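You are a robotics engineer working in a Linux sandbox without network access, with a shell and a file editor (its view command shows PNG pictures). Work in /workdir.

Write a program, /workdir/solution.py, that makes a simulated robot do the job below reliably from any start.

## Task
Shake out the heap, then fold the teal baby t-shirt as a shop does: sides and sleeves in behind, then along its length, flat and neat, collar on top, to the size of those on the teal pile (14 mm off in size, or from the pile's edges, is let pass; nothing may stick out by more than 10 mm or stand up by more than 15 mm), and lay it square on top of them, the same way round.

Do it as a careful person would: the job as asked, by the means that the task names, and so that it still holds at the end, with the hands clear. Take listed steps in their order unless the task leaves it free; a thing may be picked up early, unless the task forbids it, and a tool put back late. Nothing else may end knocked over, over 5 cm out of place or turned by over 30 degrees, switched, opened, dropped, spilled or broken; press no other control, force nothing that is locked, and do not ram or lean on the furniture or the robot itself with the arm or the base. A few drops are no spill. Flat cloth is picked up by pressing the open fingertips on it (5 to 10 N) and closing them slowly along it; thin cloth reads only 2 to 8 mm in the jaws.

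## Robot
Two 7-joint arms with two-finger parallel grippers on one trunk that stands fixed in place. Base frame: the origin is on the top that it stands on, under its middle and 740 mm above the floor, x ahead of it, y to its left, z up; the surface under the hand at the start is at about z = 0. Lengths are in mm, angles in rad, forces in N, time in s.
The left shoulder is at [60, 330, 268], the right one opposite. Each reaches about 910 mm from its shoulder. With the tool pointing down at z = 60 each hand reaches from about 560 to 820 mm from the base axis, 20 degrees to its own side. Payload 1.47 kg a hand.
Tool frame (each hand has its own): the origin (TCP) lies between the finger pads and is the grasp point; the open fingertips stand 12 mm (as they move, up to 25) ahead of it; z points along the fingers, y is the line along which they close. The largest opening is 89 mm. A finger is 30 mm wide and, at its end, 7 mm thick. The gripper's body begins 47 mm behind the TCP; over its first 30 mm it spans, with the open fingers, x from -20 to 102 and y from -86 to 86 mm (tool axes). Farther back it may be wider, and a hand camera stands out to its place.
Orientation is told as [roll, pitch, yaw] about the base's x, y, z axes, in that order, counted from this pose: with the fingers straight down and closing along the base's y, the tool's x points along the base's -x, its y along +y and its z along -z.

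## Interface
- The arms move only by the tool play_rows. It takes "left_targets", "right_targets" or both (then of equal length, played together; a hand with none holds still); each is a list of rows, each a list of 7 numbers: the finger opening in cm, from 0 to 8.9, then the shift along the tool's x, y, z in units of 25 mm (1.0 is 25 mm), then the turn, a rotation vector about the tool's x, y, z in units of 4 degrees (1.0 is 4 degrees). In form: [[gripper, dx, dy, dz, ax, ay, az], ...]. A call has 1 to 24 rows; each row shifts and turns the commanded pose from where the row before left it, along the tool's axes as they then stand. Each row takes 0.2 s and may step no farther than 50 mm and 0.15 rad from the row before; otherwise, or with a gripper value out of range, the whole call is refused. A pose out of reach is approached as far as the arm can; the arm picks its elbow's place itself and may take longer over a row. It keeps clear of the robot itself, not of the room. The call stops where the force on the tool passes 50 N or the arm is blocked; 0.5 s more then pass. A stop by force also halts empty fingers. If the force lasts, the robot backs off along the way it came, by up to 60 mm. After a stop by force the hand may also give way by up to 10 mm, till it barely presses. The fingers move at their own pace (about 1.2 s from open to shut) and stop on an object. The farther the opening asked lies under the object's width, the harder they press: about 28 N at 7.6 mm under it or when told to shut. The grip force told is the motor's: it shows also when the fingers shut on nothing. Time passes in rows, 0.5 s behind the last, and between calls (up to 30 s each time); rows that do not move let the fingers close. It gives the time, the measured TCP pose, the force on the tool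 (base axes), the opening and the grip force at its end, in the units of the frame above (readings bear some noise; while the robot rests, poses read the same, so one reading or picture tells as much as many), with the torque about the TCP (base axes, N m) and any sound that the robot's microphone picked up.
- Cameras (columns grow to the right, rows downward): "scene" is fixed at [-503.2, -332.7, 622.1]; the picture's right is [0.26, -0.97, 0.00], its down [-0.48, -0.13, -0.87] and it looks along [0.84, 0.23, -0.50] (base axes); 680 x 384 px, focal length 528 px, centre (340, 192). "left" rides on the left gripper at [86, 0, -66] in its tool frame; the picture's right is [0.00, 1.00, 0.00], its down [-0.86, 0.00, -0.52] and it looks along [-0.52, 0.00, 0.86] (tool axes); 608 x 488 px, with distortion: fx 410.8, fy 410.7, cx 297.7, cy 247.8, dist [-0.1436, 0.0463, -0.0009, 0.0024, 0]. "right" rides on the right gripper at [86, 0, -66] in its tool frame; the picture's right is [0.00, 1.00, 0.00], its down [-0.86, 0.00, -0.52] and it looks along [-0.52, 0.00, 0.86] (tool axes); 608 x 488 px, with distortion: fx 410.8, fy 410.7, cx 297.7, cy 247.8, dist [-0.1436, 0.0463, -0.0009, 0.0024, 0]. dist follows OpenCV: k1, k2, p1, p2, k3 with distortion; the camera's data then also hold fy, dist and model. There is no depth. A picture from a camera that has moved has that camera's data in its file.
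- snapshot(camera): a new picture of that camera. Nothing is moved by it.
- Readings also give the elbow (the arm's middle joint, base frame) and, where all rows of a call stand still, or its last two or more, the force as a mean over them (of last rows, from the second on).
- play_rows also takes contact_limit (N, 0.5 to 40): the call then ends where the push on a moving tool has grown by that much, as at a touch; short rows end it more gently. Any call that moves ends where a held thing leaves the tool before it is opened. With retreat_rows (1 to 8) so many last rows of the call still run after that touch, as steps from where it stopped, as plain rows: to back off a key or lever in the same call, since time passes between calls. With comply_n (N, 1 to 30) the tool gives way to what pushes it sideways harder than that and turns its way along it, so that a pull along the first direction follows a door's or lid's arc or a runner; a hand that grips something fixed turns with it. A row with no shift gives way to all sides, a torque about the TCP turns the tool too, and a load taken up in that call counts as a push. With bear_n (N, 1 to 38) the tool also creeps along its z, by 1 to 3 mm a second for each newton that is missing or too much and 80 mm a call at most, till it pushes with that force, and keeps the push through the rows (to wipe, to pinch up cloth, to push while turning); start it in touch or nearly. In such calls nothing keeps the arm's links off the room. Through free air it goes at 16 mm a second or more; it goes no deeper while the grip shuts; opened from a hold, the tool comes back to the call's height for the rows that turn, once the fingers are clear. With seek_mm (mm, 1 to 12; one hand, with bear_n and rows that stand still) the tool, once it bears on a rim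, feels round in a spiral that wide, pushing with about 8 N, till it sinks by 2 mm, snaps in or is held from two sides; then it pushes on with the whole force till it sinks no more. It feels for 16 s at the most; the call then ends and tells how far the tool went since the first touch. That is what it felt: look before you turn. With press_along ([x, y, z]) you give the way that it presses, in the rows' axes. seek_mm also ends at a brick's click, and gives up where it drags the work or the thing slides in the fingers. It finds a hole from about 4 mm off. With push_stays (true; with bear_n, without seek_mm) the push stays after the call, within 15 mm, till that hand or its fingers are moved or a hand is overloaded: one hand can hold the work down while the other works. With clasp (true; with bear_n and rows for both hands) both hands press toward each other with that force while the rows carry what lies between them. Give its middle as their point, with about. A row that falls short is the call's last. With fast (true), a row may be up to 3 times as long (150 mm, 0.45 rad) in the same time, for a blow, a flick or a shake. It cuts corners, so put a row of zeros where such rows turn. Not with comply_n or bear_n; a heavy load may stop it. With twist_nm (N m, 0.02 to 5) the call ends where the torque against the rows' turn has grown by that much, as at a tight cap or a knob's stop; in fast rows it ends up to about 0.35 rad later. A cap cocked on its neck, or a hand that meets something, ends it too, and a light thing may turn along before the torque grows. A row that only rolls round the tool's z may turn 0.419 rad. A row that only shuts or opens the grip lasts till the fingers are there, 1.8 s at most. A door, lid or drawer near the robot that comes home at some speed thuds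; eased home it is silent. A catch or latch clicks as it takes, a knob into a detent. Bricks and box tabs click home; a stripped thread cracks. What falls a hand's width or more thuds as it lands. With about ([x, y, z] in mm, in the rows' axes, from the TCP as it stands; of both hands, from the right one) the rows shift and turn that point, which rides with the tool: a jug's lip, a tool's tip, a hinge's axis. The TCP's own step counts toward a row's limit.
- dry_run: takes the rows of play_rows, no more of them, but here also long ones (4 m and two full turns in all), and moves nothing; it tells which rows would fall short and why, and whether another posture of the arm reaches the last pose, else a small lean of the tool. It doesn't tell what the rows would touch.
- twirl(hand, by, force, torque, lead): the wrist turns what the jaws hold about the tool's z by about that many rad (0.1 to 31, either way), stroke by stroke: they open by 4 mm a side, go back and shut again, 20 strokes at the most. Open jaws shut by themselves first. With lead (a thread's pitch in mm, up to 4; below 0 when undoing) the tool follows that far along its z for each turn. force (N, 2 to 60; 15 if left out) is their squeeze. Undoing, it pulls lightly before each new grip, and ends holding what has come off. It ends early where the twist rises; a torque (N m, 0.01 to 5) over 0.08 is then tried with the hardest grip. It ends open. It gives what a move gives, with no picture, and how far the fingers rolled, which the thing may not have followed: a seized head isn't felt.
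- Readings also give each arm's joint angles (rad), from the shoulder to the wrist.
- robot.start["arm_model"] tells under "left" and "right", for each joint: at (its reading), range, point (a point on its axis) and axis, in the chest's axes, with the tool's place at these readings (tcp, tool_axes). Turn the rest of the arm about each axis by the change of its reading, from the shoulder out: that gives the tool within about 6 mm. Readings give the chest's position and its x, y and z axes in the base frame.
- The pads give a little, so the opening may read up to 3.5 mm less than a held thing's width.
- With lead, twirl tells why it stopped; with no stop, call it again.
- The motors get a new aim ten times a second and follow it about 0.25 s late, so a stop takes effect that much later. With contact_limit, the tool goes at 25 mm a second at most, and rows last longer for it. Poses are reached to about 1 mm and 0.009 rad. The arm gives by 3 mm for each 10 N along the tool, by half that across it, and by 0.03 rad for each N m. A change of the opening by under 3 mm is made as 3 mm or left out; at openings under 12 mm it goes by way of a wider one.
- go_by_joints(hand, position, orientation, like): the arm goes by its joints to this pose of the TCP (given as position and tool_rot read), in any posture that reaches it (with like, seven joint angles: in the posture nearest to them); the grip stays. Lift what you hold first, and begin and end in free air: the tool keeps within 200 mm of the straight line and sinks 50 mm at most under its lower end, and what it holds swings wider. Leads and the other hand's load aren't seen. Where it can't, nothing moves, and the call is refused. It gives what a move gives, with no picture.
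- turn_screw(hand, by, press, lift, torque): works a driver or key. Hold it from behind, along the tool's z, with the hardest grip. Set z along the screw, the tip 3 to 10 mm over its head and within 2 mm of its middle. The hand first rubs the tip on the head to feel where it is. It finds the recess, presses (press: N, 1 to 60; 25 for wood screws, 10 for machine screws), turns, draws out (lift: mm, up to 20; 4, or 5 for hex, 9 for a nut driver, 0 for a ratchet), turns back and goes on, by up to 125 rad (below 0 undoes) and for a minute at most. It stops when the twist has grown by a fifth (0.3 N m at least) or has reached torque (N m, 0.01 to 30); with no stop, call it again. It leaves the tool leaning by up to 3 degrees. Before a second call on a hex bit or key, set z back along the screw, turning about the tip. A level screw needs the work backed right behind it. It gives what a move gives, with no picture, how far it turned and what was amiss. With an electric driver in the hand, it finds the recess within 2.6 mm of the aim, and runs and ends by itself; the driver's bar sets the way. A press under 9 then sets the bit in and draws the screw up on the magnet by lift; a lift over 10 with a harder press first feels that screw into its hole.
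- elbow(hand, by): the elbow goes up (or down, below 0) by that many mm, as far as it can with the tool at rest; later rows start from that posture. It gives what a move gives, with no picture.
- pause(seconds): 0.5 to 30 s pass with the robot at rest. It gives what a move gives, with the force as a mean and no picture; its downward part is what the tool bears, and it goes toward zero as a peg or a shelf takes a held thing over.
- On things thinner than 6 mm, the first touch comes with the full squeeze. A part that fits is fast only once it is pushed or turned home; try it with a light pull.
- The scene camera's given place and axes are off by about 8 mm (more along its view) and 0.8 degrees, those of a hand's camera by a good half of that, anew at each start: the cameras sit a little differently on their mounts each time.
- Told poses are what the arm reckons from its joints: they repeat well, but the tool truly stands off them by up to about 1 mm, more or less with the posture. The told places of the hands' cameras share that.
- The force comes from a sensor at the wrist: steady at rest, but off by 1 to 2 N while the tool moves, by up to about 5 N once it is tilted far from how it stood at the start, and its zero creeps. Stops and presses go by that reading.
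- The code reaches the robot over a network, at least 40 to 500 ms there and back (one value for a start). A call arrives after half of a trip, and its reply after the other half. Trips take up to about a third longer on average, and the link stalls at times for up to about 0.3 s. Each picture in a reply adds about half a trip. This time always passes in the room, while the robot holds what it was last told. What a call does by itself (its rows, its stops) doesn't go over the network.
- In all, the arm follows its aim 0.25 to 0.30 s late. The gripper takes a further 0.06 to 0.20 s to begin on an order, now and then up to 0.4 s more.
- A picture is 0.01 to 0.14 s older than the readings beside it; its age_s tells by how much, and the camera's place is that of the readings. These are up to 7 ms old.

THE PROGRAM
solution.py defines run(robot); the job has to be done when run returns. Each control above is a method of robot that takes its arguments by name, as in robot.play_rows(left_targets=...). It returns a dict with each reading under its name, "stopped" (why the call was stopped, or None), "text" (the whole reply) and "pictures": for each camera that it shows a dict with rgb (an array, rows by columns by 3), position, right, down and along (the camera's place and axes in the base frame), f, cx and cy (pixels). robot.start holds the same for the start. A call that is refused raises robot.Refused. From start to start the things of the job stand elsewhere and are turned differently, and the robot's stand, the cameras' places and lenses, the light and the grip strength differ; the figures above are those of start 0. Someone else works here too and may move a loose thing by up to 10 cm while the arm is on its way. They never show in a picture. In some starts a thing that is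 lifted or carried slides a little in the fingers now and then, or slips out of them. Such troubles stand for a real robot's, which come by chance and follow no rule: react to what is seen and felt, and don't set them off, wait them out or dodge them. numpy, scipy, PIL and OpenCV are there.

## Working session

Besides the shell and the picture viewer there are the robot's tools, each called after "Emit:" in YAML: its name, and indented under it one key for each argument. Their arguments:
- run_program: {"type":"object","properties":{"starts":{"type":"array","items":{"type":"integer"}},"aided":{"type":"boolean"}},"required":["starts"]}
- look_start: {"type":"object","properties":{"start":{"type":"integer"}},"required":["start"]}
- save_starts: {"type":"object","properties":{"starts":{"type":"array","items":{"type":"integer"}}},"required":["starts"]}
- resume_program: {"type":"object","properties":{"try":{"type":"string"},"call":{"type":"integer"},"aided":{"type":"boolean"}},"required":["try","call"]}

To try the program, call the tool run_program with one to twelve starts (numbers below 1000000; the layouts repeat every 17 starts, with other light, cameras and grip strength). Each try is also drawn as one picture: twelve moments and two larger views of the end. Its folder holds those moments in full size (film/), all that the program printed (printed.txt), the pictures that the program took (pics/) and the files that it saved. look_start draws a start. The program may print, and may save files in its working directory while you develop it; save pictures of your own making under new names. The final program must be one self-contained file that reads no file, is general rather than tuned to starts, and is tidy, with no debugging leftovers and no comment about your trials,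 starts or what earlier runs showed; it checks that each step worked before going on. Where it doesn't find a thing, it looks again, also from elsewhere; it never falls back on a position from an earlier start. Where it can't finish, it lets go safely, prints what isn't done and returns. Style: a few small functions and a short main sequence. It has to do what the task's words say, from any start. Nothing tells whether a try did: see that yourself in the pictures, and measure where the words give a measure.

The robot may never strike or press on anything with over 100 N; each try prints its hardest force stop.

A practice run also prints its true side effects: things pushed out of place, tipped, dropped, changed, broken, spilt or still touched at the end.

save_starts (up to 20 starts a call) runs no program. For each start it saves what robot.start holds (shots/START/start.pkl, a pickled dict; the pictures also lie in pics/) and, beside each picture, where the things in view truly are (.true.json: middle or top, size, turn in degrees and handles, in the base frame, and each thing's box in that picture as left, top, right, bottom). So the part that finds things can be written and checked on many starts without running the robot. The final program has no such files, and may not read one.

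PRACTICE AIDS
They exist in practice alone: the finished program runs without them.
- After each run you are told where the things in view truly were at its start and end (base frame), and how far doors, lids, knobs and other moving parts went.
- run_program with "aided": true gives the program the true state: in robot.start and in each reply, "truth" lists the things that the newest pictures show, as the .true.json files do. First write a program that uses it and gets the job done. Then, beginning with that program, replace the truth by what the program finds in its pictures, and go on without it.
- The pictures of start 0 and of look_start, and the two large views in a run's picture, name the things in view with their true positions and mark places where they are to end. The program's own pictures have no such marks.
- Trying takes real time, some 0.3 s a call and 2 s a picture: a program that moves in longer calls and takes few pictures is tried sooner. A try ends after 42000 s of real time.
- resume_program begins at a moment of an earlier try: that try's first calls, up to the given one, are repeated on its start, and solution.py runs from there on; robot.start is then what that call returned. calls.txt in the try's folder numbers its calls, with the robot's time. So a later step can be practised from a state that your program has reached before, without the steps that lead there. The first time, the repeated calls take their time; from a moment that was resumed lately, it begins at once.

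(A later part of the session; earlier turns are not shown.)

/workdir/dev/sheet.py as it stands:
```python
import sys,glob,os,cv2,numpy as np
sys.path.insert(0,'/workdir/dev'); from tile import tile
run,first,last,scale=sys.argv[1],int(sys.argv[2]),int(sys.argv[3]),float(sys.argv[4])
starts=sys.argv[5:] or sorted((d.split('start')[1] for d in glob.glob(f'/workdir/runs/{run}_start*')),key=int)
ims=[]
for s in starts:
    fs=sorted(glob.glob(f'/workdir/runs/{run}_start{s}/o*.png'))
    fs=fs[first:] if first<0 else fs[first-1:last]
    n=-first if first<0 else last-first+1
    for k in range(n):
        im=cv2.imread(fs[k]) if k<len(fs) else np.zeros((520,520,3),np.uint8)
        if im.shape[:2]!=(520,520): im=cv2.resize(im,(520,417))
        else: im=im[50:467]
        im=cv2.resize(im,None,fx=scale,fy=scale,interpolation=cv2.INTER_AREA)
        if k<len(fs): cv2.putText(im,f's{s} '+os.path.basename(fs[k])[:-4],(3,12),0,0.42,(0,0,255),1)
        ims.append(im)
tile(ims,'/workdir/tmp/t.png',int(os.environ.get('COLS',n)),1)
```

Emit:
run_program:
  starts: [0,1,3,4,5,6,7,8,9,10,12,16]
  aided: true

```text
start 0: the program ran to its end; ended at 277 s after 113 calls; force stops 0; side effects: baby tee is still touched; picture: runs/033_start0/film.png
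truly, at the start (base frame, mm): teal baby t-shirt middle [133.0, -106.0, 32.0], its own corners (two of the hem, then the upper outer ends) [[86.0, -141.0, 2.0], [119.0, -129.0, 2.0], [216.0, -157.0, 5.0], [98.0, -33.0, 6.0]], the middle of its top edge [217.0, -61.0, 8.0], 23% lying open; box leaflet middle [537.0, 180.0, 133.0], turned -90.0 degrees; purple washcloth middle [469.0, -359.0, 28.0], its own corners [[479.0, -351.0, 11.0], [563.0, -323.0, 19.0], [568.0, -302.0, 27.0], [359.0, -298.0, 27.0]], 25% lying open; small wicker basket middle [463.0, -350.0, 35.0], turned -90.0 degrees; folded baby t-shirt middle [245.0, -573.0, 30.0], turned -99.0 degrees; filler leaflet middle [537.0, -670.0, 133.0], turned -90.0 degrees; folded baby t-shirt middle [253.0, -578.0, 10.0], turned -101.0 degrees
truly, at the end (base frame, mm): teal baby t-shirt middle [247.0, 2.0, 7.0], its own corners (two of the hem, then the upper outer ends) [[77.0, -37.0, 13.0], [78.0, 38.0, 20.0], [302.0, 27.0, 36.0], [317.0, 3.0, 7.0]], the middle of its top edge [402.0, 11.0, 4.0], 55% lying open; box leaflet middle [537.0, 180.0, 133.0], turned -90.0 degrees; small wicker basket middle [463.0, -350.0, 35.0], turned -90.0 degrees; purple washcloth middle [469.0, -359.0, 28.0], its own corners [[479.0, -351.0, 11.0], [563.0, -323.0, 19.0], [568.0, -302.0, 27.0], [359.0, -298.0, 27.0]], 25% lying open
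SETBACK there is no cloth in the jaws
t 277.0 real 1248

start 1: the program ran to its end; ended at 262 s after 101 calls; force stops 0; side effects: none; picture: runs/033_start1/film.png
truly, at the start (base frame, mm): teal baby t-shirt middle [133.0, -106.0, 32.0], its own corners (two of the hem, then the upper outer ends) [[86.0, -141.0, 2.0], [119.0, -129.0, 2.0], [216.0, -157.0, 5.0], [98.0, -33.0, 6.0]], the middle of its top edge [217.0, -61.0, 8.0], 23% lying open; purple washcloth middle [469.0, -359.0, 28.0], its own corners [[479.0, -351.0, 11.0], [563.0, -323.0, 19.0], [568.0, -302.0, 27.0], [359.0, -298.0, 27.0]], 25% lying open; small wicker basket middle [463.0, -350.0, 35.0], turned -90.0 degrees; box leaflet middle [537.0, 180.0, 133.0], turned -90.0 degrees; filler leaflet middle [537.0, -670.0, 133.0], turned -90.0 degrees; folded baby t-shirt middle [184.0, -528.0, 30.0], turned -63.0 degrees; folded baby t-shirt middle [189.0, -517.0, 10.0], turned -66.0 degrees
truly, at the end (base frame, mm): teal baby t-shirt middle [227.0, -28.0, 8.0], its own corners (two of the hem, then the upper outer ends) [[109.0, 107.0, 2.0], [157.0, -125.0, 2.0], [232.0, -167.0, 1.0], [325.0, 139.0, 12.0]], the middle of its top edge [324.0, -75.0, 20.0], 67% lying open; box leaflet middle [537.0, 180.0, 133.0], turned -90.0 degrees; small wicker basket middle [463.0, -350.0, 35.0], turned -90.0 degrees; purple washcloth middle [469.0, -359.0, 28.0], its own corners [[479.0, -351.0, 11.0], [563.0, -323.0, 19.0], [568.0, -302.0, 27.0], [359.0, -298.0, 27.0]], 25% lying open; folded baby t-shirt middle [189.0, -517.0, 10.0], turned -66.0 degrees; folded baby t-shirt middle [184.0, -528.0, 30.0], turned -63.0 degrees
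SETBACK the shirt would not spread out flat
t 262.1 real 1285

start 3: the program ran to its end; ended at 253 s after 108 calls; force stops 0; side effects: baby tee is still touched; picture: runs/033_start3/film.png
truly, at the start (base frame, mm): teal baby t-shirt middle [133.0, -106.0, 32.0], its own corners (two of the hem, then the upper outer ends) [[86.0, -142.0, 2.0], [119.0, -129.0, 2.0], [216.0, -157.0, 5.0], [98.0, -33.0, 6.0]], the middle of its top edge [217.0, -61.0, 8.0], 23% lying open; purple washcloth middle [469.0, -359.0, 28.0], its own corners [[479.0, -351.0, 11.0], [563.0, -323.0, 19.0], [568.0, -302.0, 27.0], [359.0, -298.0, 27.0]], 25% lying open; small wicker basket middle [463.0, -350.0, 35.0], turned -90.0 degrees; filler leaflet middle [537.0, -670.0, 133.0], turned -90.0 degrees; box leaflet middle [537.0, 180.0, 133.0], turned -90.0 degrees; folded baby t-shirt middle [178.0, -530.0, 30.0], turned -107.0 degrees; folded baby t-shirt middle [186.0, -537.0, 10.0], turned -109.0 degrees
truly, at the end (base frame, mm): teal baby t-shirt middle [208.0, -5.0, 13.0], its own corners (two of the hem, then the upper outer ends) [[114.0, -50.0, 14.0], [111.0, 25.0, 15.0], [190.0, -22.0, 12.0], [215.0, 2.0, 13.0]], the middle of its top edge [184.0, -8.0, 32.0], 31% lying open; box leaflet middle [537.0, 180.0, 133.0], turned -90.0 degrees; small wicker basket middle [463.0, -350.0, 35.0], turned -90.0 degrees; purple washcloth middle [469.0, -359.0, 28.0], its own corners [[479.0, -351.0, 11.0], [563.0, -323.0, 19.0], [568.0, -302.0, 27.0], [359.0, -298.0, 27.0]], 25% lying open
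SETBACK the right hand fell short by 18 mm
t 253.3 real 1115

start 4: the program ran to its end; ended at 226 s after 104 calls; force stops 0; side effects: baby tee is still touched; picture: runs/033_start4/film.png
truly, at the start (base frame, mm): teal baby t-shirt middle [133.0, -106.0, 32.0], its own corners (two of the hem, then the upper outer ends) [[86.0, -141.0, 2.0], [119.0, -129.0, 2.0], [216.0, -157.0, 5.0], [98.0, -33.0, 6.0]], the middle of its top edge [217.0, -61.0, 8.0], 23% lying open; box leaflet middle [537.0, 180.0, 133.0], turned -90.0 degrees; filler leaflet middle [537.0, -670.0, 133.0], turned -90.0 degrees; folded baby t-shirt middle [218.0, -594.0, 30.0], turned -111.0 degrees; folded baby t-shirt middle [226.0, -598.0, 10.0], turned -113.0 degrees; purple washcloth middle [469.0, -359.0, 28.0], its own corners [[479.0, -351.0, 11.0], [563.0, -323.0, 19.0], [568.0, -302.0, 27.0], [359.0, -298.0, 27.0]], 25% lying open; small wicker basket middle [463.0, -350.0, 35.0], turned -90.0 degrees
truly, at the end (base frame, mm): teal baby t-shirt middle [221.0, 8.0, 16.0], its own corners (two of the hem, then the upper outer ends) [[120.0, -33.0, 18.0], [118.0, 50.0, 13.0], [232.0, 11.0, 5.0], [226.0, 10.0, 12.0]], the middle of its top edge [173.0, -3.0, 42.0], 32% lying open; box leaflet middle [537.0, 180.0, 133.0], turned -90.0 degrees; small wicker basket middle [463.0, -350.0, 35.0], turned -90.0 degrees; purple washcloth middle [469.0, -359.0, 28.0], its own corners [[479.0, -351.0, 11.0], [563.0, -323.0, 19.0], [568.0, -302.0, 27.0], [359.0, -298.0, 27.0]], 25% lying open
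SETBACK the left hand fell short by 27 mm
t 225.8 real 1048

start 5: the program ran to its end; ended at 256 s after 111 calls; force stops 0; side effects: baby tee is still touched; picture: runs/033_start5/film.png
truly, at the start (base frame, mm): teal baby t-shirt middle [133.0, -106.0, 32.0], its own corners (two of the hem, then the upper outer ends) [[86.0, -141.0, 2.0], [119.0, -129.0, 2.0], [216.0, -157.0, 5.0], [98.0, -33.0, 6.0]], the middle of its top edge [217.0, -61.0, 8.0], 23% lying open; filler leaflet middle [537.0, -670.0, 133.0], turned -90.0 degrees; folded baby t-shirt middle [179.0, -545.0, 30.0], turned -118.0 degrees; purple washcloth middle [469.0, -359.0, 28.0], its own corners [[479.0, -351.0, 11.0], [563.0, -323.0, 19.0], [568.0, -302.0, 27.0], [359.0, -298.0, 27.0]], 25% lying open; small wicker basket middle [463.0, -350.0, 35.0], turned -90.0 degrees; folded baby t-shirt middle [187.0, -547.0, 10.0], turned -120.0 degrees; box leaflet middle [537.0, 180.0, 133.0], turned -90.0 degrees
truly, at the end (base frame, mm): teal baby t-shirt middle [209.0, -5.0, 15.0], its own corners (two of the hem, then the upper outer ends) [[111.0, -49.0, 14.0], [112.0, 35.0, 19.0], [220.0, 10.0, 5.0], [254.0, -29.0, 15.0]], the middle of its top edge [174.0, 4.0, 31.0], 32% lying open; box leaflet middle [537.0, 180.0, 133.0], turned -90.0 degrees; small wicker basket middle [463.0, -350.0, 35.0], turned -90.0 degrees; purple washcloth middle [469.0, -359.0, 28.0], its own corners [[479.0, -351.0, 11.0], [563.0, -323.0, 19.0], [568.0, -302.0, 27.0], [359.0, -298.0, 27.0]], 25% lying open
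SETBACK the right hand fell short by 17 mm
t 256.0 real 1078

start 6: the program ran to its end; ended at 397 s after 177 calls; force stops 0; side effects: none; picture: runs/033_start6/film.png
truly, at the start (base frame, mm): teal baby t-shirt middle [133.0, -106.0, 32.0], its own corners (two of the hem, then the upper outer ends) [[86.0, -142.0, 2.0], [119.0, -129.0, 2.0], [216.0, -157.0, 5.0], [98.0, -33.0, 6.0]], the middle of its top edge [217.0, -61.0, 8.0], 23% lying open; folded baby t-shirt middle [202.0, -480.0, 30.0], turned -96.0 degrees; purple washcloth middle [469.0, -359.0, 28.0], its own corners [[479.0, -351.0, 11.0], [563.0, -323.0, 19.0], [568.0, -302.0, 27.0], [359.0, -298.0, 27.0]], 25% lying open; small wicker basket middle [463.0, -350.0, 35.0], turned -90.0 degrees; folded baby t-shirt middle [210.0, -483.0, 10.0], turned -99.0 degrees; box leaflet middle [537.0, 180.0, 133.0], turned -90.0 degrees; filler leaflet middle [537.0, -670.0, 133.0], turned -90.0 degrees
truly, at the end (base frame, mm): teal baby t-shirt middle [199.0, -475.0, 50.0], its own corners (two of the hem, then the upper outer ends) [[301.0, -427.0, 53.0], [280.0, -537.0, 53.0], [213.0, -454.0, 45.0], [207.0, -500.0, 50.0]], the middle of its top edge [267.0, -490.0, 47.0], 32% lying open; folded baby t-shirt middle [202.0, -480.0, 30.0], turned -96.0 degrees; folded baby t-shirt middle [210.0, -483.0, 10.0], turned -99.0 degrees; small wicker basket middle [463.0, -350.0, 35.0], turned -90.0 degrees; purple washcloth middle [469.0, -359.0, 28.0], its own corners [[479.0, -351.0, 11.0], [563.0, -323.0, 19.0], [568.0, -302.0, 27.0], [359.0, -298.0, 27.0]], 25% lying open; filler leaflet middle [537.0, -670.0, 133.0], turned -90.0 degrees
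SETBACK the right hand fell short by 24 mm
t 396.5 real 1570

start 7: the program ran to its end; ended at 226 s after 104 calls; force stops 0; side effects: baby tee is still touched; picture: runs/033_start7/film.png
truly, at the start (base frame, mm): teal baby t-shirt middle [133.0, -106.0, 32.0], its own corners (two of the hem, then the upper outer ends) [[86.0, -141.0, 2.0], [119.0, -129.0, 2.0], [216.0, -157.0, 5.0], [98.0, -33.0, 6.0]], the middle of its top edge [217.0, -61.0, 8.0], 23% lying open; filler leaflet middle [537.0, -670.0, 133.0], turned -90.0 degrees; purple washcloth middle [469.0, -359.0, 28.0], its own corners [[479.0, -351.0, 11.0], [563.0, -323.0, 19.0], [568.0, -302.0, 27.0], [359.0, -298.0, 27.0]], 25% lying open; small wicker basket middle [463.0, -350.0, 35.0], turned -90.0 degrees; box leaflet middle [537.0, 180.0, 133.0], turned -90.0 degrees; folded baby t-shirt middle [167.0, -495.0, 30.0], turned -109.0 degrees; folded baby t-shirt middle [175.0, -500.0, 10.0], turned -112.0 degrees
truly, at the end (base frame, mm): teal baby t-shirt middle [222.0, 5.0, 18.0], its own corners (two of the hem, then the upper outer ends) [[111.0, -48.0, 16.0], [111.0, 55.0, 17.0], [252.0, 18.0, 5.0], [249.0, 22.0, 10.0]], the middle of its top edge [167.0, -9.0, 55.0], 34% lying open; box leaflet middle [537.0, 180.0, 133.0], turned -90.0 degrees; small wicker basket middle [463.0, -350.0, 35.0], turned -90.0 degrees; purple washcloth middle [469.0, -359.0, 28.0], its own corners [[479.0, -351.0, 11.0], [563.0, -323.0, 19.0], [568.0, -302.0, 27.0], [359.0, -298.0, 27.0]], 25% lying open; folded baby t-shirt middle [175.0, -500.0, 10.0], turned -112.0 degrees
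SETBACK the left hand fell short by 35 mm
t 225.6 real 997

start 8: the program ran to its end; ended at 282 s after 116 calls; force stops 0; side effects: baby tee is still touched; picture: runs/033_start8/film.png
truly, at the start (base frame, mm): teal baby t-shirt middle [133.0, -106.0, 32.0], its own corners (two of the hem, then the upper outer ends) [[86.0, -142.0, 2.0], [119.0, -129.0, 2.0], [216.0, -157.0, 5.0], [98.0, -33.0, 6.0]], the middle of its top edge [217.0, -61.0, 8.0], 23% lying open; box leaflet middle [537.0, 180.0, 133.0], turned -90.0 degrees; purple washcloth middle [469.0, -359.0, 28.0], its own corners [[479.0, -351.0, 11.0], [563.0, -323.0, 19.0], [568.0, -302.0, 27.0], [359.0, -298.0, 27.0]], 25% lying open; small wicker basket middle [463.0, -350.0, 35.0], turned -90.0 degrees; folded baby t-shirt middle [191.0, -510.0, 30.0], turned -64.0 degrees; filler leaflet middle [537.0, -670.0, 133.0], turned -90.0 degrees; folded baby t-shirt middle [196.0, -498.0, 10.0], turned -67.0 degrees
truly, at the end (base frame, mm): teal baby t-shirt middle [243.0, 14.0, 7.0], its own corners (two of the hem, then the upper outer ends) [[71.0, -42.0, 11.0], [75.0, 67.0, 13.0], [316.0, 74.0, 34.0], [329.0, -22.0, 12.0]], the middle of its top edge [386.0, 10.0, 3.0], 56% lying open; box leaflet middle [537.0, 180.0, 133.0], turned -90.0 degrees; small wicker basket middle [463.0, -350.0, 35.0], turned -90.0 degrees; purple washcloth middle [469.0, -359.0, 28.0], its own corners [[479.0, -351.0, 11.0], [563.0, -323.0, 19.0], [568.0, -302.0, 27.0], [359.0, -298.0, 27.0]], 25% lying open
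SETBACK there is no cloth in the jaws
t 282.4 real 1306

start 9: the program ran to its end; ended at 260 s after 110 calls; force stops 0; side effects: baby tee is still touched; picture: runs/033_start9/film.png
truly, at the start (base frame, mm): teal baby t-shirt middle [133.0, -106.0, 32.0], its own corners (two of the hem, then the upper outer ends) [[86.0, -142.0, 2.0], [119.0, -129.0, 2.0], [216.0, -157.0, 5.0], [98.0, -33.0, 6.0]], the middle of its top edge [217.0, -61.0, 8.0], 23% lying open; box leaflet middle [537.0, 180.0, 133.0], turned -90.0 degrees; filler leaflet middle [537.0, -670.0, 133.0], turned -90.0 degrees; folded baby t-shirt middle [222.0, -595.0, 30.0], turned -64.0 degrees; purple washcloth middle [469.0, -359.0, 28.0], its own corners [[479.0, -351.0, 11.0], [563.0, -323.0, 19.0], [568.0, -302.0, 27.0], [359.0, -298.0, 27.0]], 25% lying open; small wicker basket middle [463.0, -350.0, 35.0], turned -90.0 degrees; folded baby t-shirt middle [227.0, -583.0, 10.0], turned -67.0 degrees
truly, at the end (base frame, mm): teal baby t-shirt middle [202.0, -13.0, 13.0], its own corners (two of the hem, then the upper outer ends) [[109.0, -55.0, 16.0], [110.0, 25.0, 16.0], [191.0, -40.0, 10.0], [202.0, 4.0, 9.0]], the middle of its top edge [179.0, -6.0, 34.0], 29% lying open; box leaflet middle [537.0, 180.0, 133.0], turned -90.0 degrees; small wicker basket middle [463.0, -350.0, 35.0], turned -90.0 degrees
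SETBACK the right hand fell short by 19 mm
t 260.3 real 1097

start 10: the program ran to its end; ended at 294 s after 119 calls; force stops 0; side effects: baby tee is still touched; picture: runs/033_start10/film.png
truly, at the start (base frame, mm): teal baby t-shirt middle [133.0, -106.0, 32.0], its own corners (two of the hem, then the upper outer ends) [[86.0, -142.0, 2.0], [119.0, -129.0, 2.0], [216.0, -157.0, 5.0], [98.0, -33.0, 6.0]], the middle of its top edge [217.0, -61.0, 8.0], 23% lying open; filler leaflet middle [537.0, -670.0, 133.0], turned -90.0 degrees; box leaflet middle [537.0, 180.0, 133.0], turned -90.0 degrees; folded baby t-shirt middle [182.0, -533.0, 30.0], turned -94.0 degrees; folded baby t-shirt middle [191.0, -534.0, 10.0], turned -97.0 degrees; purple washcloth middle [469.0, -359.0, 28.0], its own corners [[479.0, -351.0, 11.0], [563.0, -323.0, 19.0], [568.0, -302.0, 27.0], [359.0, -298.0, 27.0]], 25% lying open; small wicker basket middle [463.0, -350.0, 35.0], turned -90.0 degrees
truly, at the end (base frame, mm): teal baby t-shirt middle [243.0, -7.0, 7.0], its own corners (two of the hem, then the upper outer ends) [[86.0, -45.0, 32.0], [73.0, 54.0, 18.0], [293.0, 22.0, 29.0], [305.0, -11.0, 19.0]], the middle of its top edge [391.0, -3.0, 5.0], 55% lying open; box leaflet middle [537.0, 180.0, 133.0], turned -90.0 degrees; small wicker basket middle [463.0, -350.0, 35.0], turned -90.0 degrees; purple washcloth middle [469.0, -359.0, 28.0], its own corners [[479.0, -351.0, 11.0], [563.0, -323.0, 19.0], [568.0, -302.0, 27.0], [359.0, -298.0, 27.0]], 25% lying open
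SETBACK there is no cloth in the jaws
t 293.4 real 1259

start 12: the program ran to its end; ended at 242 s after 107 calls; force stops 0; side effects: baby tee is still touched; picture: runs/033_start12/film.png
truly, at the start (base frame, mm): teal baby t-shirt middle [133.0, -106.0, 32.0], its own corners (two of the hem, then the upper outer ends) [[86.0, -142.0, 2.0], [119.0, -129.0, 2.0], [216.0, -157.0, 5.0], [98.0, -33.0, 6.0]], the middle of its top edge [217.0, -61.0, 8.0], 23% lying open; box leaflet middle [537.0, 180.0, 133.0], turned -90.0 degrees; purple washcloth middle [469.0, -359.0, 28.0], its own corners [[479.0, -351.0, 11.0], [563.0, -323.0, 19.0], [568.0, -302.0, 27.0], [359.0, -298.0, 27.0]], 25% lying open; folded baby t-shirt middle [193.0, -559.0, 30.0], turned -98.0 degrees; filler leaflet middle [537.0, -670.0, 133.0], turned -90.0 degrees; small wicker basket middle [463.0, -350.0, 35.0], turned -90.0 degrees; folded baby t-shirt middle [201.0, -564.0, 10.0], turned -101.0 degrees
truly, at the end (base frame, mm): teal baby t-shirt middle [210.0, -14.0, 15.0], its own corners (two of the hem, then the upper outer ends) [[104.0, -68.0, 15.0], [111.0, 21.0, 17.0], [223.0, 12.0, 5.0], [224.0, -1.0, 11.0]], the middle of its top edge [170.0, -16.0, 28.0], 31% lying open; box leaflet middle [537.0, 180.0, 133.0], turned -90.0 degrees; small wicker basket middle [463.0, -350.0, 35.0], turned -90.0 degrees; purple washcloth middle [469.0, -359.0, 28.0], its own corners [[479.0, -351.0, 11.0], [563.0, -323.0, 19.0], [568.0, -302.0, 27.0], [359.0, -298.0, 27.0]], 25% lying open
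SETBACK the right hand fell short by 18 mm
t 242.2 real 1018

start 16: the program ran to its end; ended at 255 s after 100 calls; force stops 0; side effects: none; picture: runs/033_start16/film.png
truly, at the start (base frame, mm): teal baby t-shirt middle [133.0, -106.0, 32.0], its own corners (two of the hem, then the upper outer ends) [[86.0, -142.0, 2.0], [119.0, -129.0, 2.0], [216.0, -157.0, 5.0], [98.0, -33.0, 6.0]], the middle of its top edge [217.0, -61.0, 8.0], 23% lying open; purple washcloth middle [469.0, -359.0, 28.0], its own corners [[479.0, -351.0, 11.0], [563.0, -323.0, 19.0], [568.0, -302.0, 27.0], [359.0, -298.0, 27.0]], 25% lying open; small wicker basket middle [463.0, -350.0, 35.0], turned -90.0 degrees; filler leaflet middle [537.0, -670.0, 133.0], turned -90.0 degrees; folded baby t-shirt middle [233.0, -581.0, 30.0], turned -53.0 degrees; folded baby t-shirt middle [235.0, -574.0, 10.0], turned -56.0 degrees; box leaflet middle [537.0, 180.0, 133.0], turned -90.0 degrees
truly, at the end (base frame, mm): teal baby t-shirt middle [339.0, -9.0, 9.0], its own corners (two of the hem, then the upper outer ends) [[213.0, -165.0, 2.0], [177.0, 93.0, 9.0], [381.0, 192.0, 1.0], [362.0, -190.0, 1.0]], the middle of its top edge [400.0, 10.0, 4.0], 68% lying open; box leaflet middle [537.0, 180.0, 133.0], turned -90.0 degrees; small wicker basket middle [463.0, -350.0, 35.0], turned -90.0 degrees; purple washcloth middle [469.0, -359.0, 28.0], its own corners [[479.0, -351.0, 11.0], [563.0, -323.0, 19.0], [568.0, -302.0, 27.0], [359.0, -298.0, 27.0]], 25% lying open
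SETBACK the shirt would not spread out flat
t 255.1 real 1323
```

```bash
cd /workdir; for s in 0 1 3 4 5 6 7 8 9 10 12 16; do echo "== s$s $(head -1 runs/033_start$s/log.txt | grep -oE "'(shoulder|apart|cruise)': [0-9]*" | tr '\n' ' ') $(grep -E "WAY|^sleeves" runs/033_start$s/log.txt | awk '/^WAY/{printf "%s ",$2} /^sleeves/{printf "[%s] ",$6}')"; awk '/^strip/{n++} n>=2' runs/033_start$s/log.txt | awk '/^packet/{exit} {print}' | grep -E "mv t|hem at|SETB|strip" | grep -v "328, 180" | grep -vE "245, |415, " | cut -c1-190 | tail -6; done
```

```text
== s0 'shoulder': 78 'cruise': 102 'apart': 52  [0] tip [0] tips [240] collar [242] hem [340] 
strip [348. 158.] [63.  4.] [[-74, 76], [-75, 79], [-76, 80], [-80, 79], [-79, 79], [-77, 77], [-79, 77], [-81, 77]]
  mv t=267.9 real=1171 l cmd[394, 49, 106, 269, 0, 5, 34] got[394, 51, 132] yaw-92 w33.6 F[0, 0, 0] r cmd[392, -55, 106, 89, 0, -5, 34] got[392, -57, 131] yaw89 w34.5 F[0, 0, 0] 
  mv t=271.9 real=1192 l cmd[377, 50, 1, 269, 0, 5, 0] got[380, 51, 30] yaw-91 w2.8 F[2, 0, 7] r cmd[375, -54, 1, 89, 0, -5, 0] got[378, -56, 29] yaw89 w0.0 F[1, 0, 6] 
  mv t=274.5 real=1221 r cmd[375, -54, 0, 89, 0, -5, 0] got[378, -56, 28] yaw89 w0.0 F[1, 0, 8] 
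  mv t=277.0 real=1248 r cmd[375, -54, -1, 89, 0, -5, 0] got[378, -55, 28] yaw89 w0.7 F[1, -1, 11] 
== s1 'shoulder': 90 'cruise': 102 'apart': 58  [0] tip [0] tips [239] collar [0] tip [0] tips [0] tips 
== s3 'shoulder': 78 'cruise': 118 'apart': 64  [0] tip [0] tips [243] collar [349] 
strip [345. 162.] [ 62. -11.] [[-81, 79], [-80, 80], [-81, 82], [-82, 81], [-81, 81], [-81, 81], [-84, 81], [-86, 78]]
  mv t=245.1 real=1004 l cmd[374, 73, 106, 274, 0, 0, 34] got[374, 73, 130] yaw-87 w33.6 F[0, 0, 0] r cmd[382, -55, 106, 94, 0, 0, 34] got[382, -55, 130] yaw94 w34.4 F[0, 0, 0] 
  mv t=249.0 real=1043 l cmd[357, 72, 0, 274, 0, 0, 0] got[361, 70, 29] yaw-87 w5.3 F[2, 0, 9] r cmd[365, -56, 0, 94, 0, 0, 0] got[369, -55, 29] yaw94 w4.5 F[2, 0, 9] 
hem at 47 [110.  -8.]
  SETBACK the right hand fell short by 18 mm | time_s: 253.3 left_position: [153.9, 58.7, 42.8] left_tool_rot: [0.349, -0.002, -1.506] left_ft_force: [0.9, 0.0, 1.0] left_wrist_torque: [-0.0
  mv t=253.3 real=1115 l cmd[162, 59, 20, 274, -20, -1, 0] got[154, 59, 43] yaw-86 w3.9 F[1, 0, 1] r cmd[170, -68, 20, 94, -20, -1, 0] got[173, -69, 57] yaw94 w3.6 F[0, 1, 0] 
== s4 'shoulder': 90 'cruise': 118 'apart': 52  [0] tip [0] tips [240] collar [341] 
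  mv t=214.4 real=913 l cmd[389, 64, 106, 272, 0, 5, 34] got[389, 67, 131] yaw-88 w33.6 F[0, 0, 0] r cmd[392, -40, 106, 92, 0, -5, 34] got[392, -42, 131] yaw92 w33.9 F[0, 0, 0] 
  mv t=218.2 real=940 l cmd[372, 64, 1, 272, 0, 5, 0] got[375, 65, 29] yaw-88 w3.5 F[2, 1, 7] r cmd[375, -40, 1, 92, 0, -5, 0] got[378, -42, 28] yaw92 w1.3 F[1, -1, 6] 
  mv t=220.6 real=978 r cmd[375, -40, 0, 92, 0, -5, 0] got[378, -41, 29] yaw91 w3.2 F[2, 0, 9] 
hem at 51 [111.   5.]
  SETBACK the left hand fell short by 27 mm | time_s: 225.8 left_position: [163.6, 60.6, 64.0] left_tool_rot: [0.351, -0.087, -1.56] left_ft_force: [-0.1, -0.5, 0.1] left_wrist_torque: [0.03
  mv t=225.8 real=1048 l cmd[154, 58, 21, 272, -20, 4, 0] got[164, 61, 64] yaw-89 w2.9 F[0, 0, 0] r cmd[157, -46, 21, 92, -20, -6, 0] got[160, -48, 57] yaw93 w1.9 F[1, 0, 1] 
== s5 'shoulder': 78 'cruise': 102 'apart': 58  [0] tip [0] tips [246] collar [338] 
  mv t=247.6 real=982 l cmd[383, 54, 106, 270, 0, 2, 34] got[383, 56, 130] yaw-90 w33.8 F[0, 0, -1] r cmd[382, -62, 106, 90, 0, -2, 34] got[383, -63, 130] yaw90 w33.8 F[0, 0, 0] 
  mv t=251.6 real=1011 l cmd[366, 54, 1, 270, 0, 2, 0] got[369, 54, 29] yaw-90 w4.7 F[2, 0, 7] r cmd[365, -62, 1, 90, 0, -2, 0] got[368, -62, 29] yaw90 w2.9 F[2, 0, 7] 
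  mv t=254.0 real=1046 l cmd[247, 55, 103, 270, 0, 2, 0] got[247, 56, 127] yaw-90 w4.0 F[0, 0, 0] r cmd[246, -61, 103, 90, 0, -2, 0] got[246, -62, 127] yaw90 w2.9 F[0, 0, 0] 
hem at 42 [104.  -2.]
  SETBACK the right hand fell short by 17 mm | time_s: 256.0 left_position: [154.3, 56.5, 52.7] left_tool_rot: [0.349, -0.03, -1.585] left_ft_force: [-0.1, -0.5, 0.9] left_wrist_torque: [0.0
  mv t=256.0 real=1078 l cmd[154, 55, 20, 270, -20, 2, 0] got[154, 56, 53] yaw-91 w4.0 F[0, 0, 1] r cmd[153, -61, 20, 90, -20, -2, 0] got[156, -61, 56] yaw90 w2.9 F[0, 0, 0] 
== s6 'shoulder': 90 'cruise': 102 'apart': 64  [0] tip [0] tips [241] collar [333] 
strip [341. 161.] [63. -5.] [[-81, 81], [-80, 82], [-80, 82], [-81, 82], [-80, 81], [-79, 80], [-79, 79], [-80, 80]]
  mv t=242.2 real=957 l cmd[373, 69, 106, 272, 0, 0, 34] got[372, 69, 130] yaw-88 w33.6 F[0, 0, -1] r cmd[377, -59, 106, 92, 0, 0, 34] got[377, -60, 130] yaw92 w34.0 F[-1, 0, 0] 
  mv t=246.0 real=990 l cmd[356, 69, 0, 272, 0, 0, 0] got[359, 67, 29] yaw-88 w4.8 F[2, 0, 9] r cmd[360, -59, 0, 92, 0, 0, 0] got[363, -57, 29] yaw92 w5.2 F[2, 1, 8] 
hem at 47 [110.  -3.]
  mv t=251.0 real=1105 l cmd[164, 63, 20, 272, -20, -1, 0] got[159, 62, 46] yaw-88 w4.0 F[0, -1, 0] r cmd[168, -65, 20, 92, -20, -1, 0] got[164, -66, 48] yaw92 w3.2 F[0, 0, 0] 
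  mv t=253.6 real=1134 l cmd[142, 62, 133, 272, -20, -1, 24] got[133, 62, 157] yaw-88 w24.0 F[0, 0, 0] r cmd[147, -66, 136, 92, -20, -1, 24] got[138, -67, 159] yaw92 w24.0 F[0, 0, 0] 
== s7 'shoulder': 78 'cruise': 118 'apart': 52  [0] tip [0] tips [242] collar [339] 
  mv t=217.9 real=918 l cmd[387, 72, 106, 274, 0, 5, 34] got[386, 74, 131] yaw-86 w33.6 F[0, 0, 0] r cmd[393, -32, 106, 94, 0, -5, 34] got[393, -34, 131] yaw94 w33.6 F[0, 0, 0] 
  mv t=221.7 real=944 l cmd[370, 71, 1, 274, 0, 5, 0] got[373, 73, 30] yaw-86 w2.7 F[2, 1, 9] r cmd[376, -33, 1, 94, 0, -5, 0] got[379, -34, 29] yaw94 w3.1 F[2, 0, 5] 
  mv t=224.1 real=975 l cmd[243, 63, 104, 274, 0, 5, 0] got[242, 66, 128] yaw-86 w2.1 F[0, 0, 0] r cmd[249, -41, 104, 94, 0, -5, 0] got[249, -43, 128] yaw94 w2.7 F[1, 0, 0] 
hem at 43 [104.   2.]
  SETBACK the left hand fell short by 35 mm | time_s: 225.6 left_position: [159.4, 60.8, 70.4] left_tool_rot: [0.347, -0.087, -1.522] left_ft_force: [0.2, 0.3, -0.4] left_wrist_torque: [-0.0
  mv t=225.6 real=997 l cmd[145, 57, 21, 274, -20, 4, 0] got[159, 61, 70] yaw-87 w2.1 F[0, 0, 0] r cmd[151, -47, 21, 94, -20, -6, 0] got[166, -48, 70] yaw94 w2.7 F[0, 0, 0] 
== s8 'shoulder': 90 'cruise': 118 'apart': 58  [0] tip [0] tips [235] collar [328] hem [339] 
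strip [343. 163.] [60. 19.] [[-88, 84], [-81, 87], [-81, 86], [-84, 84], [-81, 81], [-80, 80], [-81, 78], [-81, 82]]
  mv t=273.4 real=1221 l cmd[383, 66, 106, 268, 0, 2, 34] got[382, 67, 132] yaw-92 w33.5 F[0, 0, 0] r cmd[379, -50, 106, 88, 0, -2, 34] got[378, -51, 130] yaw88 w33.5 F[0, 0, 0] 
  mv t=277.4 real=1246 l cmd[366, 66, 1, 268, 0, 2, 0] got[368, 66, 29] yaw-92 w3.6 F[2, 0, 7] r cmd[362, -50, 1, 88, 0, -2, 0] got[364, -50, 30] yaw88 w1.6 F[1, -1, 9] 
  mv t=279.9 real=1278 r cmd[362, -50, 0, 88, 0, -2, 0] got[364, -49, 29] yaw88 w0.0 F[0, -1, 11] 
  mv t=282.4 real=1306 r cmd[362, -50, -2, 88, 0, -2, 0] got[365, -48, 29] yaw88 w0.0 F[0, -1, 14] 
== s9 'shoulder': 78 'cruise': 102 'apart': 64  [0] tip [0] tips [244] collar [341] 
strip [342. 163.] [ 61. -15.] [[-81, 79], [-81, 81], [-80, 82], [-81, 82], [-82, 81], [-80, 81], [-83, 81], [-84, 80]]
  mv t=251.6 real=984 l cmd[373, 56, 106, 271, 0, 0, 34] got[373, 56, 131] yaw-89 w34.0 F[0, 2, -1] r cmd[376, -72, 106, 91, 0, 0, 34] got[376, -71, 131] yaw91 w34.4 F[0, 0, 0] 
  mv t=256.0 real=1029 l cmd[356, 56, 0, 271, 0, 0, 0] got[359, 54, 29] yaw-89 w3.6 F[2, 0, 7] r cmd[359, -72, 0, 91, 0, 0, 0] got[363, -70, 29] yaw91 w4.8 F[2, 1, 8] 
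hem at 42 [104. -14.]
  SETBACK the right hand fell short by 19 mm | time_s: 260.3 left_position: [149.9, 52.2, 42.4] left_tool_rot: [0.352, -0.002, -1.545] left_ft_force: [0.5, -0.1, 0.5] left_wrist_torque: [-0.
  mv t=260.3 real=1097 l cmd[158, 51, 20, 271, -20, 0, 0] got[150, 52, 42] yaw-89 w3.6 F[0, 0, 0] r cmd[161, -76, 20, 91, -20, 0, 0] got[164, -76, 58] yaw91 w3.6 F[0, 1, 0] 
== s10 'shoulder': 90 'cruise': 102 'apart': 52  [0] tip [0] tips [239] collar [301] hem [336] 
strip [345. 161.] [63. -0.] [[-71, 86], [-75, 87], [-81, 86], [-82, 83], [-80, 80], [-78, 79], [-80, 80], [-82, 79]]
  mv t=283.7 real=1170 l cmd[393, 35, 106, 267, 0, 5, 34] got[394, 37, 132] yaw-93 w33.8 F[0, 0, 0] r cmd[388, -69, 106, 87, 0, -5, 34] got[388, -71, 131] yaw87 w34.6 F[0, 0, 0] 
  mv t=288.3 real=1200 l cmd[376, 36, 1, 267, 0, 5, 0] got[378, 37, 29] yaw-93 w5.3 F[0, 0, 9] r cmd[371, -68, 1, 87, 0, -5, 0] got[373, -69, 28] yaw87 w0.0 F[1, 0, 6] 
  mv t=290.9 real=1230 r cmd[371, -68, 0, 87, 0, -5, 0] got[374, -70, 28] yaw87 w0.0 F[1, 0, 8] 
  mv t=293.4 real=1259 r cmd[371, -68, -1, 87, 0, -5, 0] got[375, -69, 28] yaw87 w0.0 F[1, 0, 10] 
== s12 'shoulder': 78 'cruise': 118 'apart': 58  [0] tip [0] tips [239] collar [338] 
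strip [345. 162.] [ 63. -16.] [[-85, 81], [-82, 82], [-82, 82], [-82, 82], [-81, 81], [-81, 80], [-83, 80], [-85, 79]]
  mv t=233.8 real=925 l cmd[381, 61, 106, 273, 0, 2, 34] got[381, 61, 132] yaw-87 w33.6 F[1, 0, 0] r cmd[388, -55, 106, 93, 0, -2, 34] got[387, -56, 130] yaw94 w34.0 F[0, 0, 0] 
  mv t=237.7 real=953 l cmd[364, 60, 1, 273, 0, 2, 0] got[366, 60, 29] yaw-86 w3.2 F[2, 0, 5] r cmd[371, -56, 1, 93, 0, -2, 0] got[373, -56, 29] yaw93 w3.6 F[2, 0, 6] 
hem at 40 [103. -13.]
  SETBACK the right hand fell short by 18 mm | time_s: 242.2 left_position: [141.9, 48.0, 43.1] left_tool_rot: [0.349, -0.037, -1.518] left_ft_force: [0.2, 0.2, 0.8] left_wrist_torque: [-0.0
  mv t=242.2 real=1018 l cmd[150, 47, 20, 273, -20, 1, 0] got[142, 48, 43] yaw-87 w2.8 F[0, 0, 1] r cmd[156, -69, 20, 93, -20, -3, 0] got[160, -70, 57] yaw94 w2.8 F[0, 1, 0] 
== s16 'shoulder': 90 'cruise': 118 'apart': 64  [0] tip [0] tips [233] collar [0] tip [0] tips [259] collar 
```

```bash
cd /workdir; awk '/^packet/{p=1} p' runs/033_start6/log.txt | grep -vE "^  mv|truth" | cut -c1-250; tail -5 runs/033_start6/log.txt | cut -c1-330; COLS=6 python3 dev/sheet.py 033 -12 0 0.5 6; cp tmp/t.png tmp/a.png; COLS=6 python3 dev/sheet.py 033 5 6 0.5 0 1 3 4 5 6 7 8 9 10 12 16;  python3 -c "
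import cv2,numpy as np
cv2.imwrite('tmp/t.png',np.vstack([cv2.imread('tmp/a.png'),cv2.imread('tmp/t.png')]))"
```

```text
packet [173. 163.]
  assign least 26 {'right': [193.0, 1.0, 42.0, 91.0]}
find 11 [ 201. -480.] 26922 whole up hem None misfit 53.4
find 12 [239. -33.] 28254 whole up hem None misfit 59.2
staged [239. -32.] -16 [175. 167.]
  assign least -5 {'right': [219.0, -101.0, 7.0, 164.0]}
T drag0 [[329, -7, 13], [308, -92, 14], [246, -2, 5], [233, -52, 9]] [295, -34, 8] 0.29 top 36.0
T   piles [([202, -480, 30], -6), ([210, -483, 10], -9)]
T drag1 [[304, -393, 15], [287, -436, 100], [218, -397, 36], [215, -403, 87]] [273, -404, 70] 0.18 top 153.0
T   piles [([202, -480, 30], -6), ([210, -483, 10], -9)]
T drag2 [[300, -430, 53], [279, -534, 56], [213, -457, 45], [207, -503, 50]] [264, -491, 47] 0.3 top 78.0
T   piles [([202, -480, 30], -6), ([210, -483, 10], -9)]
find 13 [ 208. -477.] 29746 whole up hem None misfit 42.5
ON PILE [ 8. -3.] -7 0.86
JUDGE corners [[-78, -73], [81, -85], [92, 90], [-71, 90]] own [[92, 61], [84, -50], [8, 25], [7, -21]] neck [64. -4.] top 34.0 pile [202, -480, 30] -6
RELIEF [15. 24. 33. 36.] [-8. 55.] true 34.0
  assign least 18 {'right': [200.0, -425.0, 83.0, -6.0]}
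RELIEF [15. 24. 30. 34.] [-48. -39.] true 32.0
  assign least 20 {'right': [150.0, -514.0, 82.0, -6.0]}
RELIEF [15. 24. 28. 33.] [-36.  61.] true 31.0
  assign least -4 {'right': [173.0, -416.0, 83.0, -6.0]}
  SETBACK the right hand fell short by 24 mm | time_s: 396.5 left_position: [260.2, 459.8, 340.5] left_tool_rot: [0.002, 0.0, 3.142] left_ft_force: [-0.1, 0.0, -0.1] left_wrist_torque: [-0.02, -0.02, 0.0] left_gripper_width: 88.8 left_finger_force: 0
  assign least -4 {'right': [173.0, -416.0, 83.0, -6.0]}
  mv t=388.9 real=1565 l cmd[260, 460, 328, 180, 0, 0, 89] got[260, 460, 341] yaw180 w88.8 F[0, 0, 0] r cmd[181, -525, 415, 180, -24, 0, 89] got[176, -525, 426] yaw180 w88.8 F[0, -1, -1] 
  mv swing right [173, -416, 415, -6, 8, -1, 20] dt5.2 J[-0.9, -0.9, 0.2, 2.1, 0.0, 2.0, 2.4] 
  SETBACK the right hand fell short by 24 mm | time_s: 396.5 left_position: [260.2, 459.8, 340.5] left_tool_rot: [0.002, 0.0, 3.142] left_ft_force: [-0.1, 0.0, -0.1] left_wrist_torque: [-0.02, -0.02, 0.0] left_gripper_width: 88.8 left_finger_force: 0.0 left_joint angles: [-0.553, -0.822, -0.014, 2.381, -0.009, 1.583, -0.564] lef
  mv t=396.5 real=1570 l cmd[260, 460, 328, 180, 0, 0, 89] got[260, 460, 340] yaw180 w88.8 F[0, 0, 0] r cmd[173, -416, 133, -6, 8, -1, 20] got[176, -417, 182] yaw-6 w19.6 F[-1, 1, 0] 
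```

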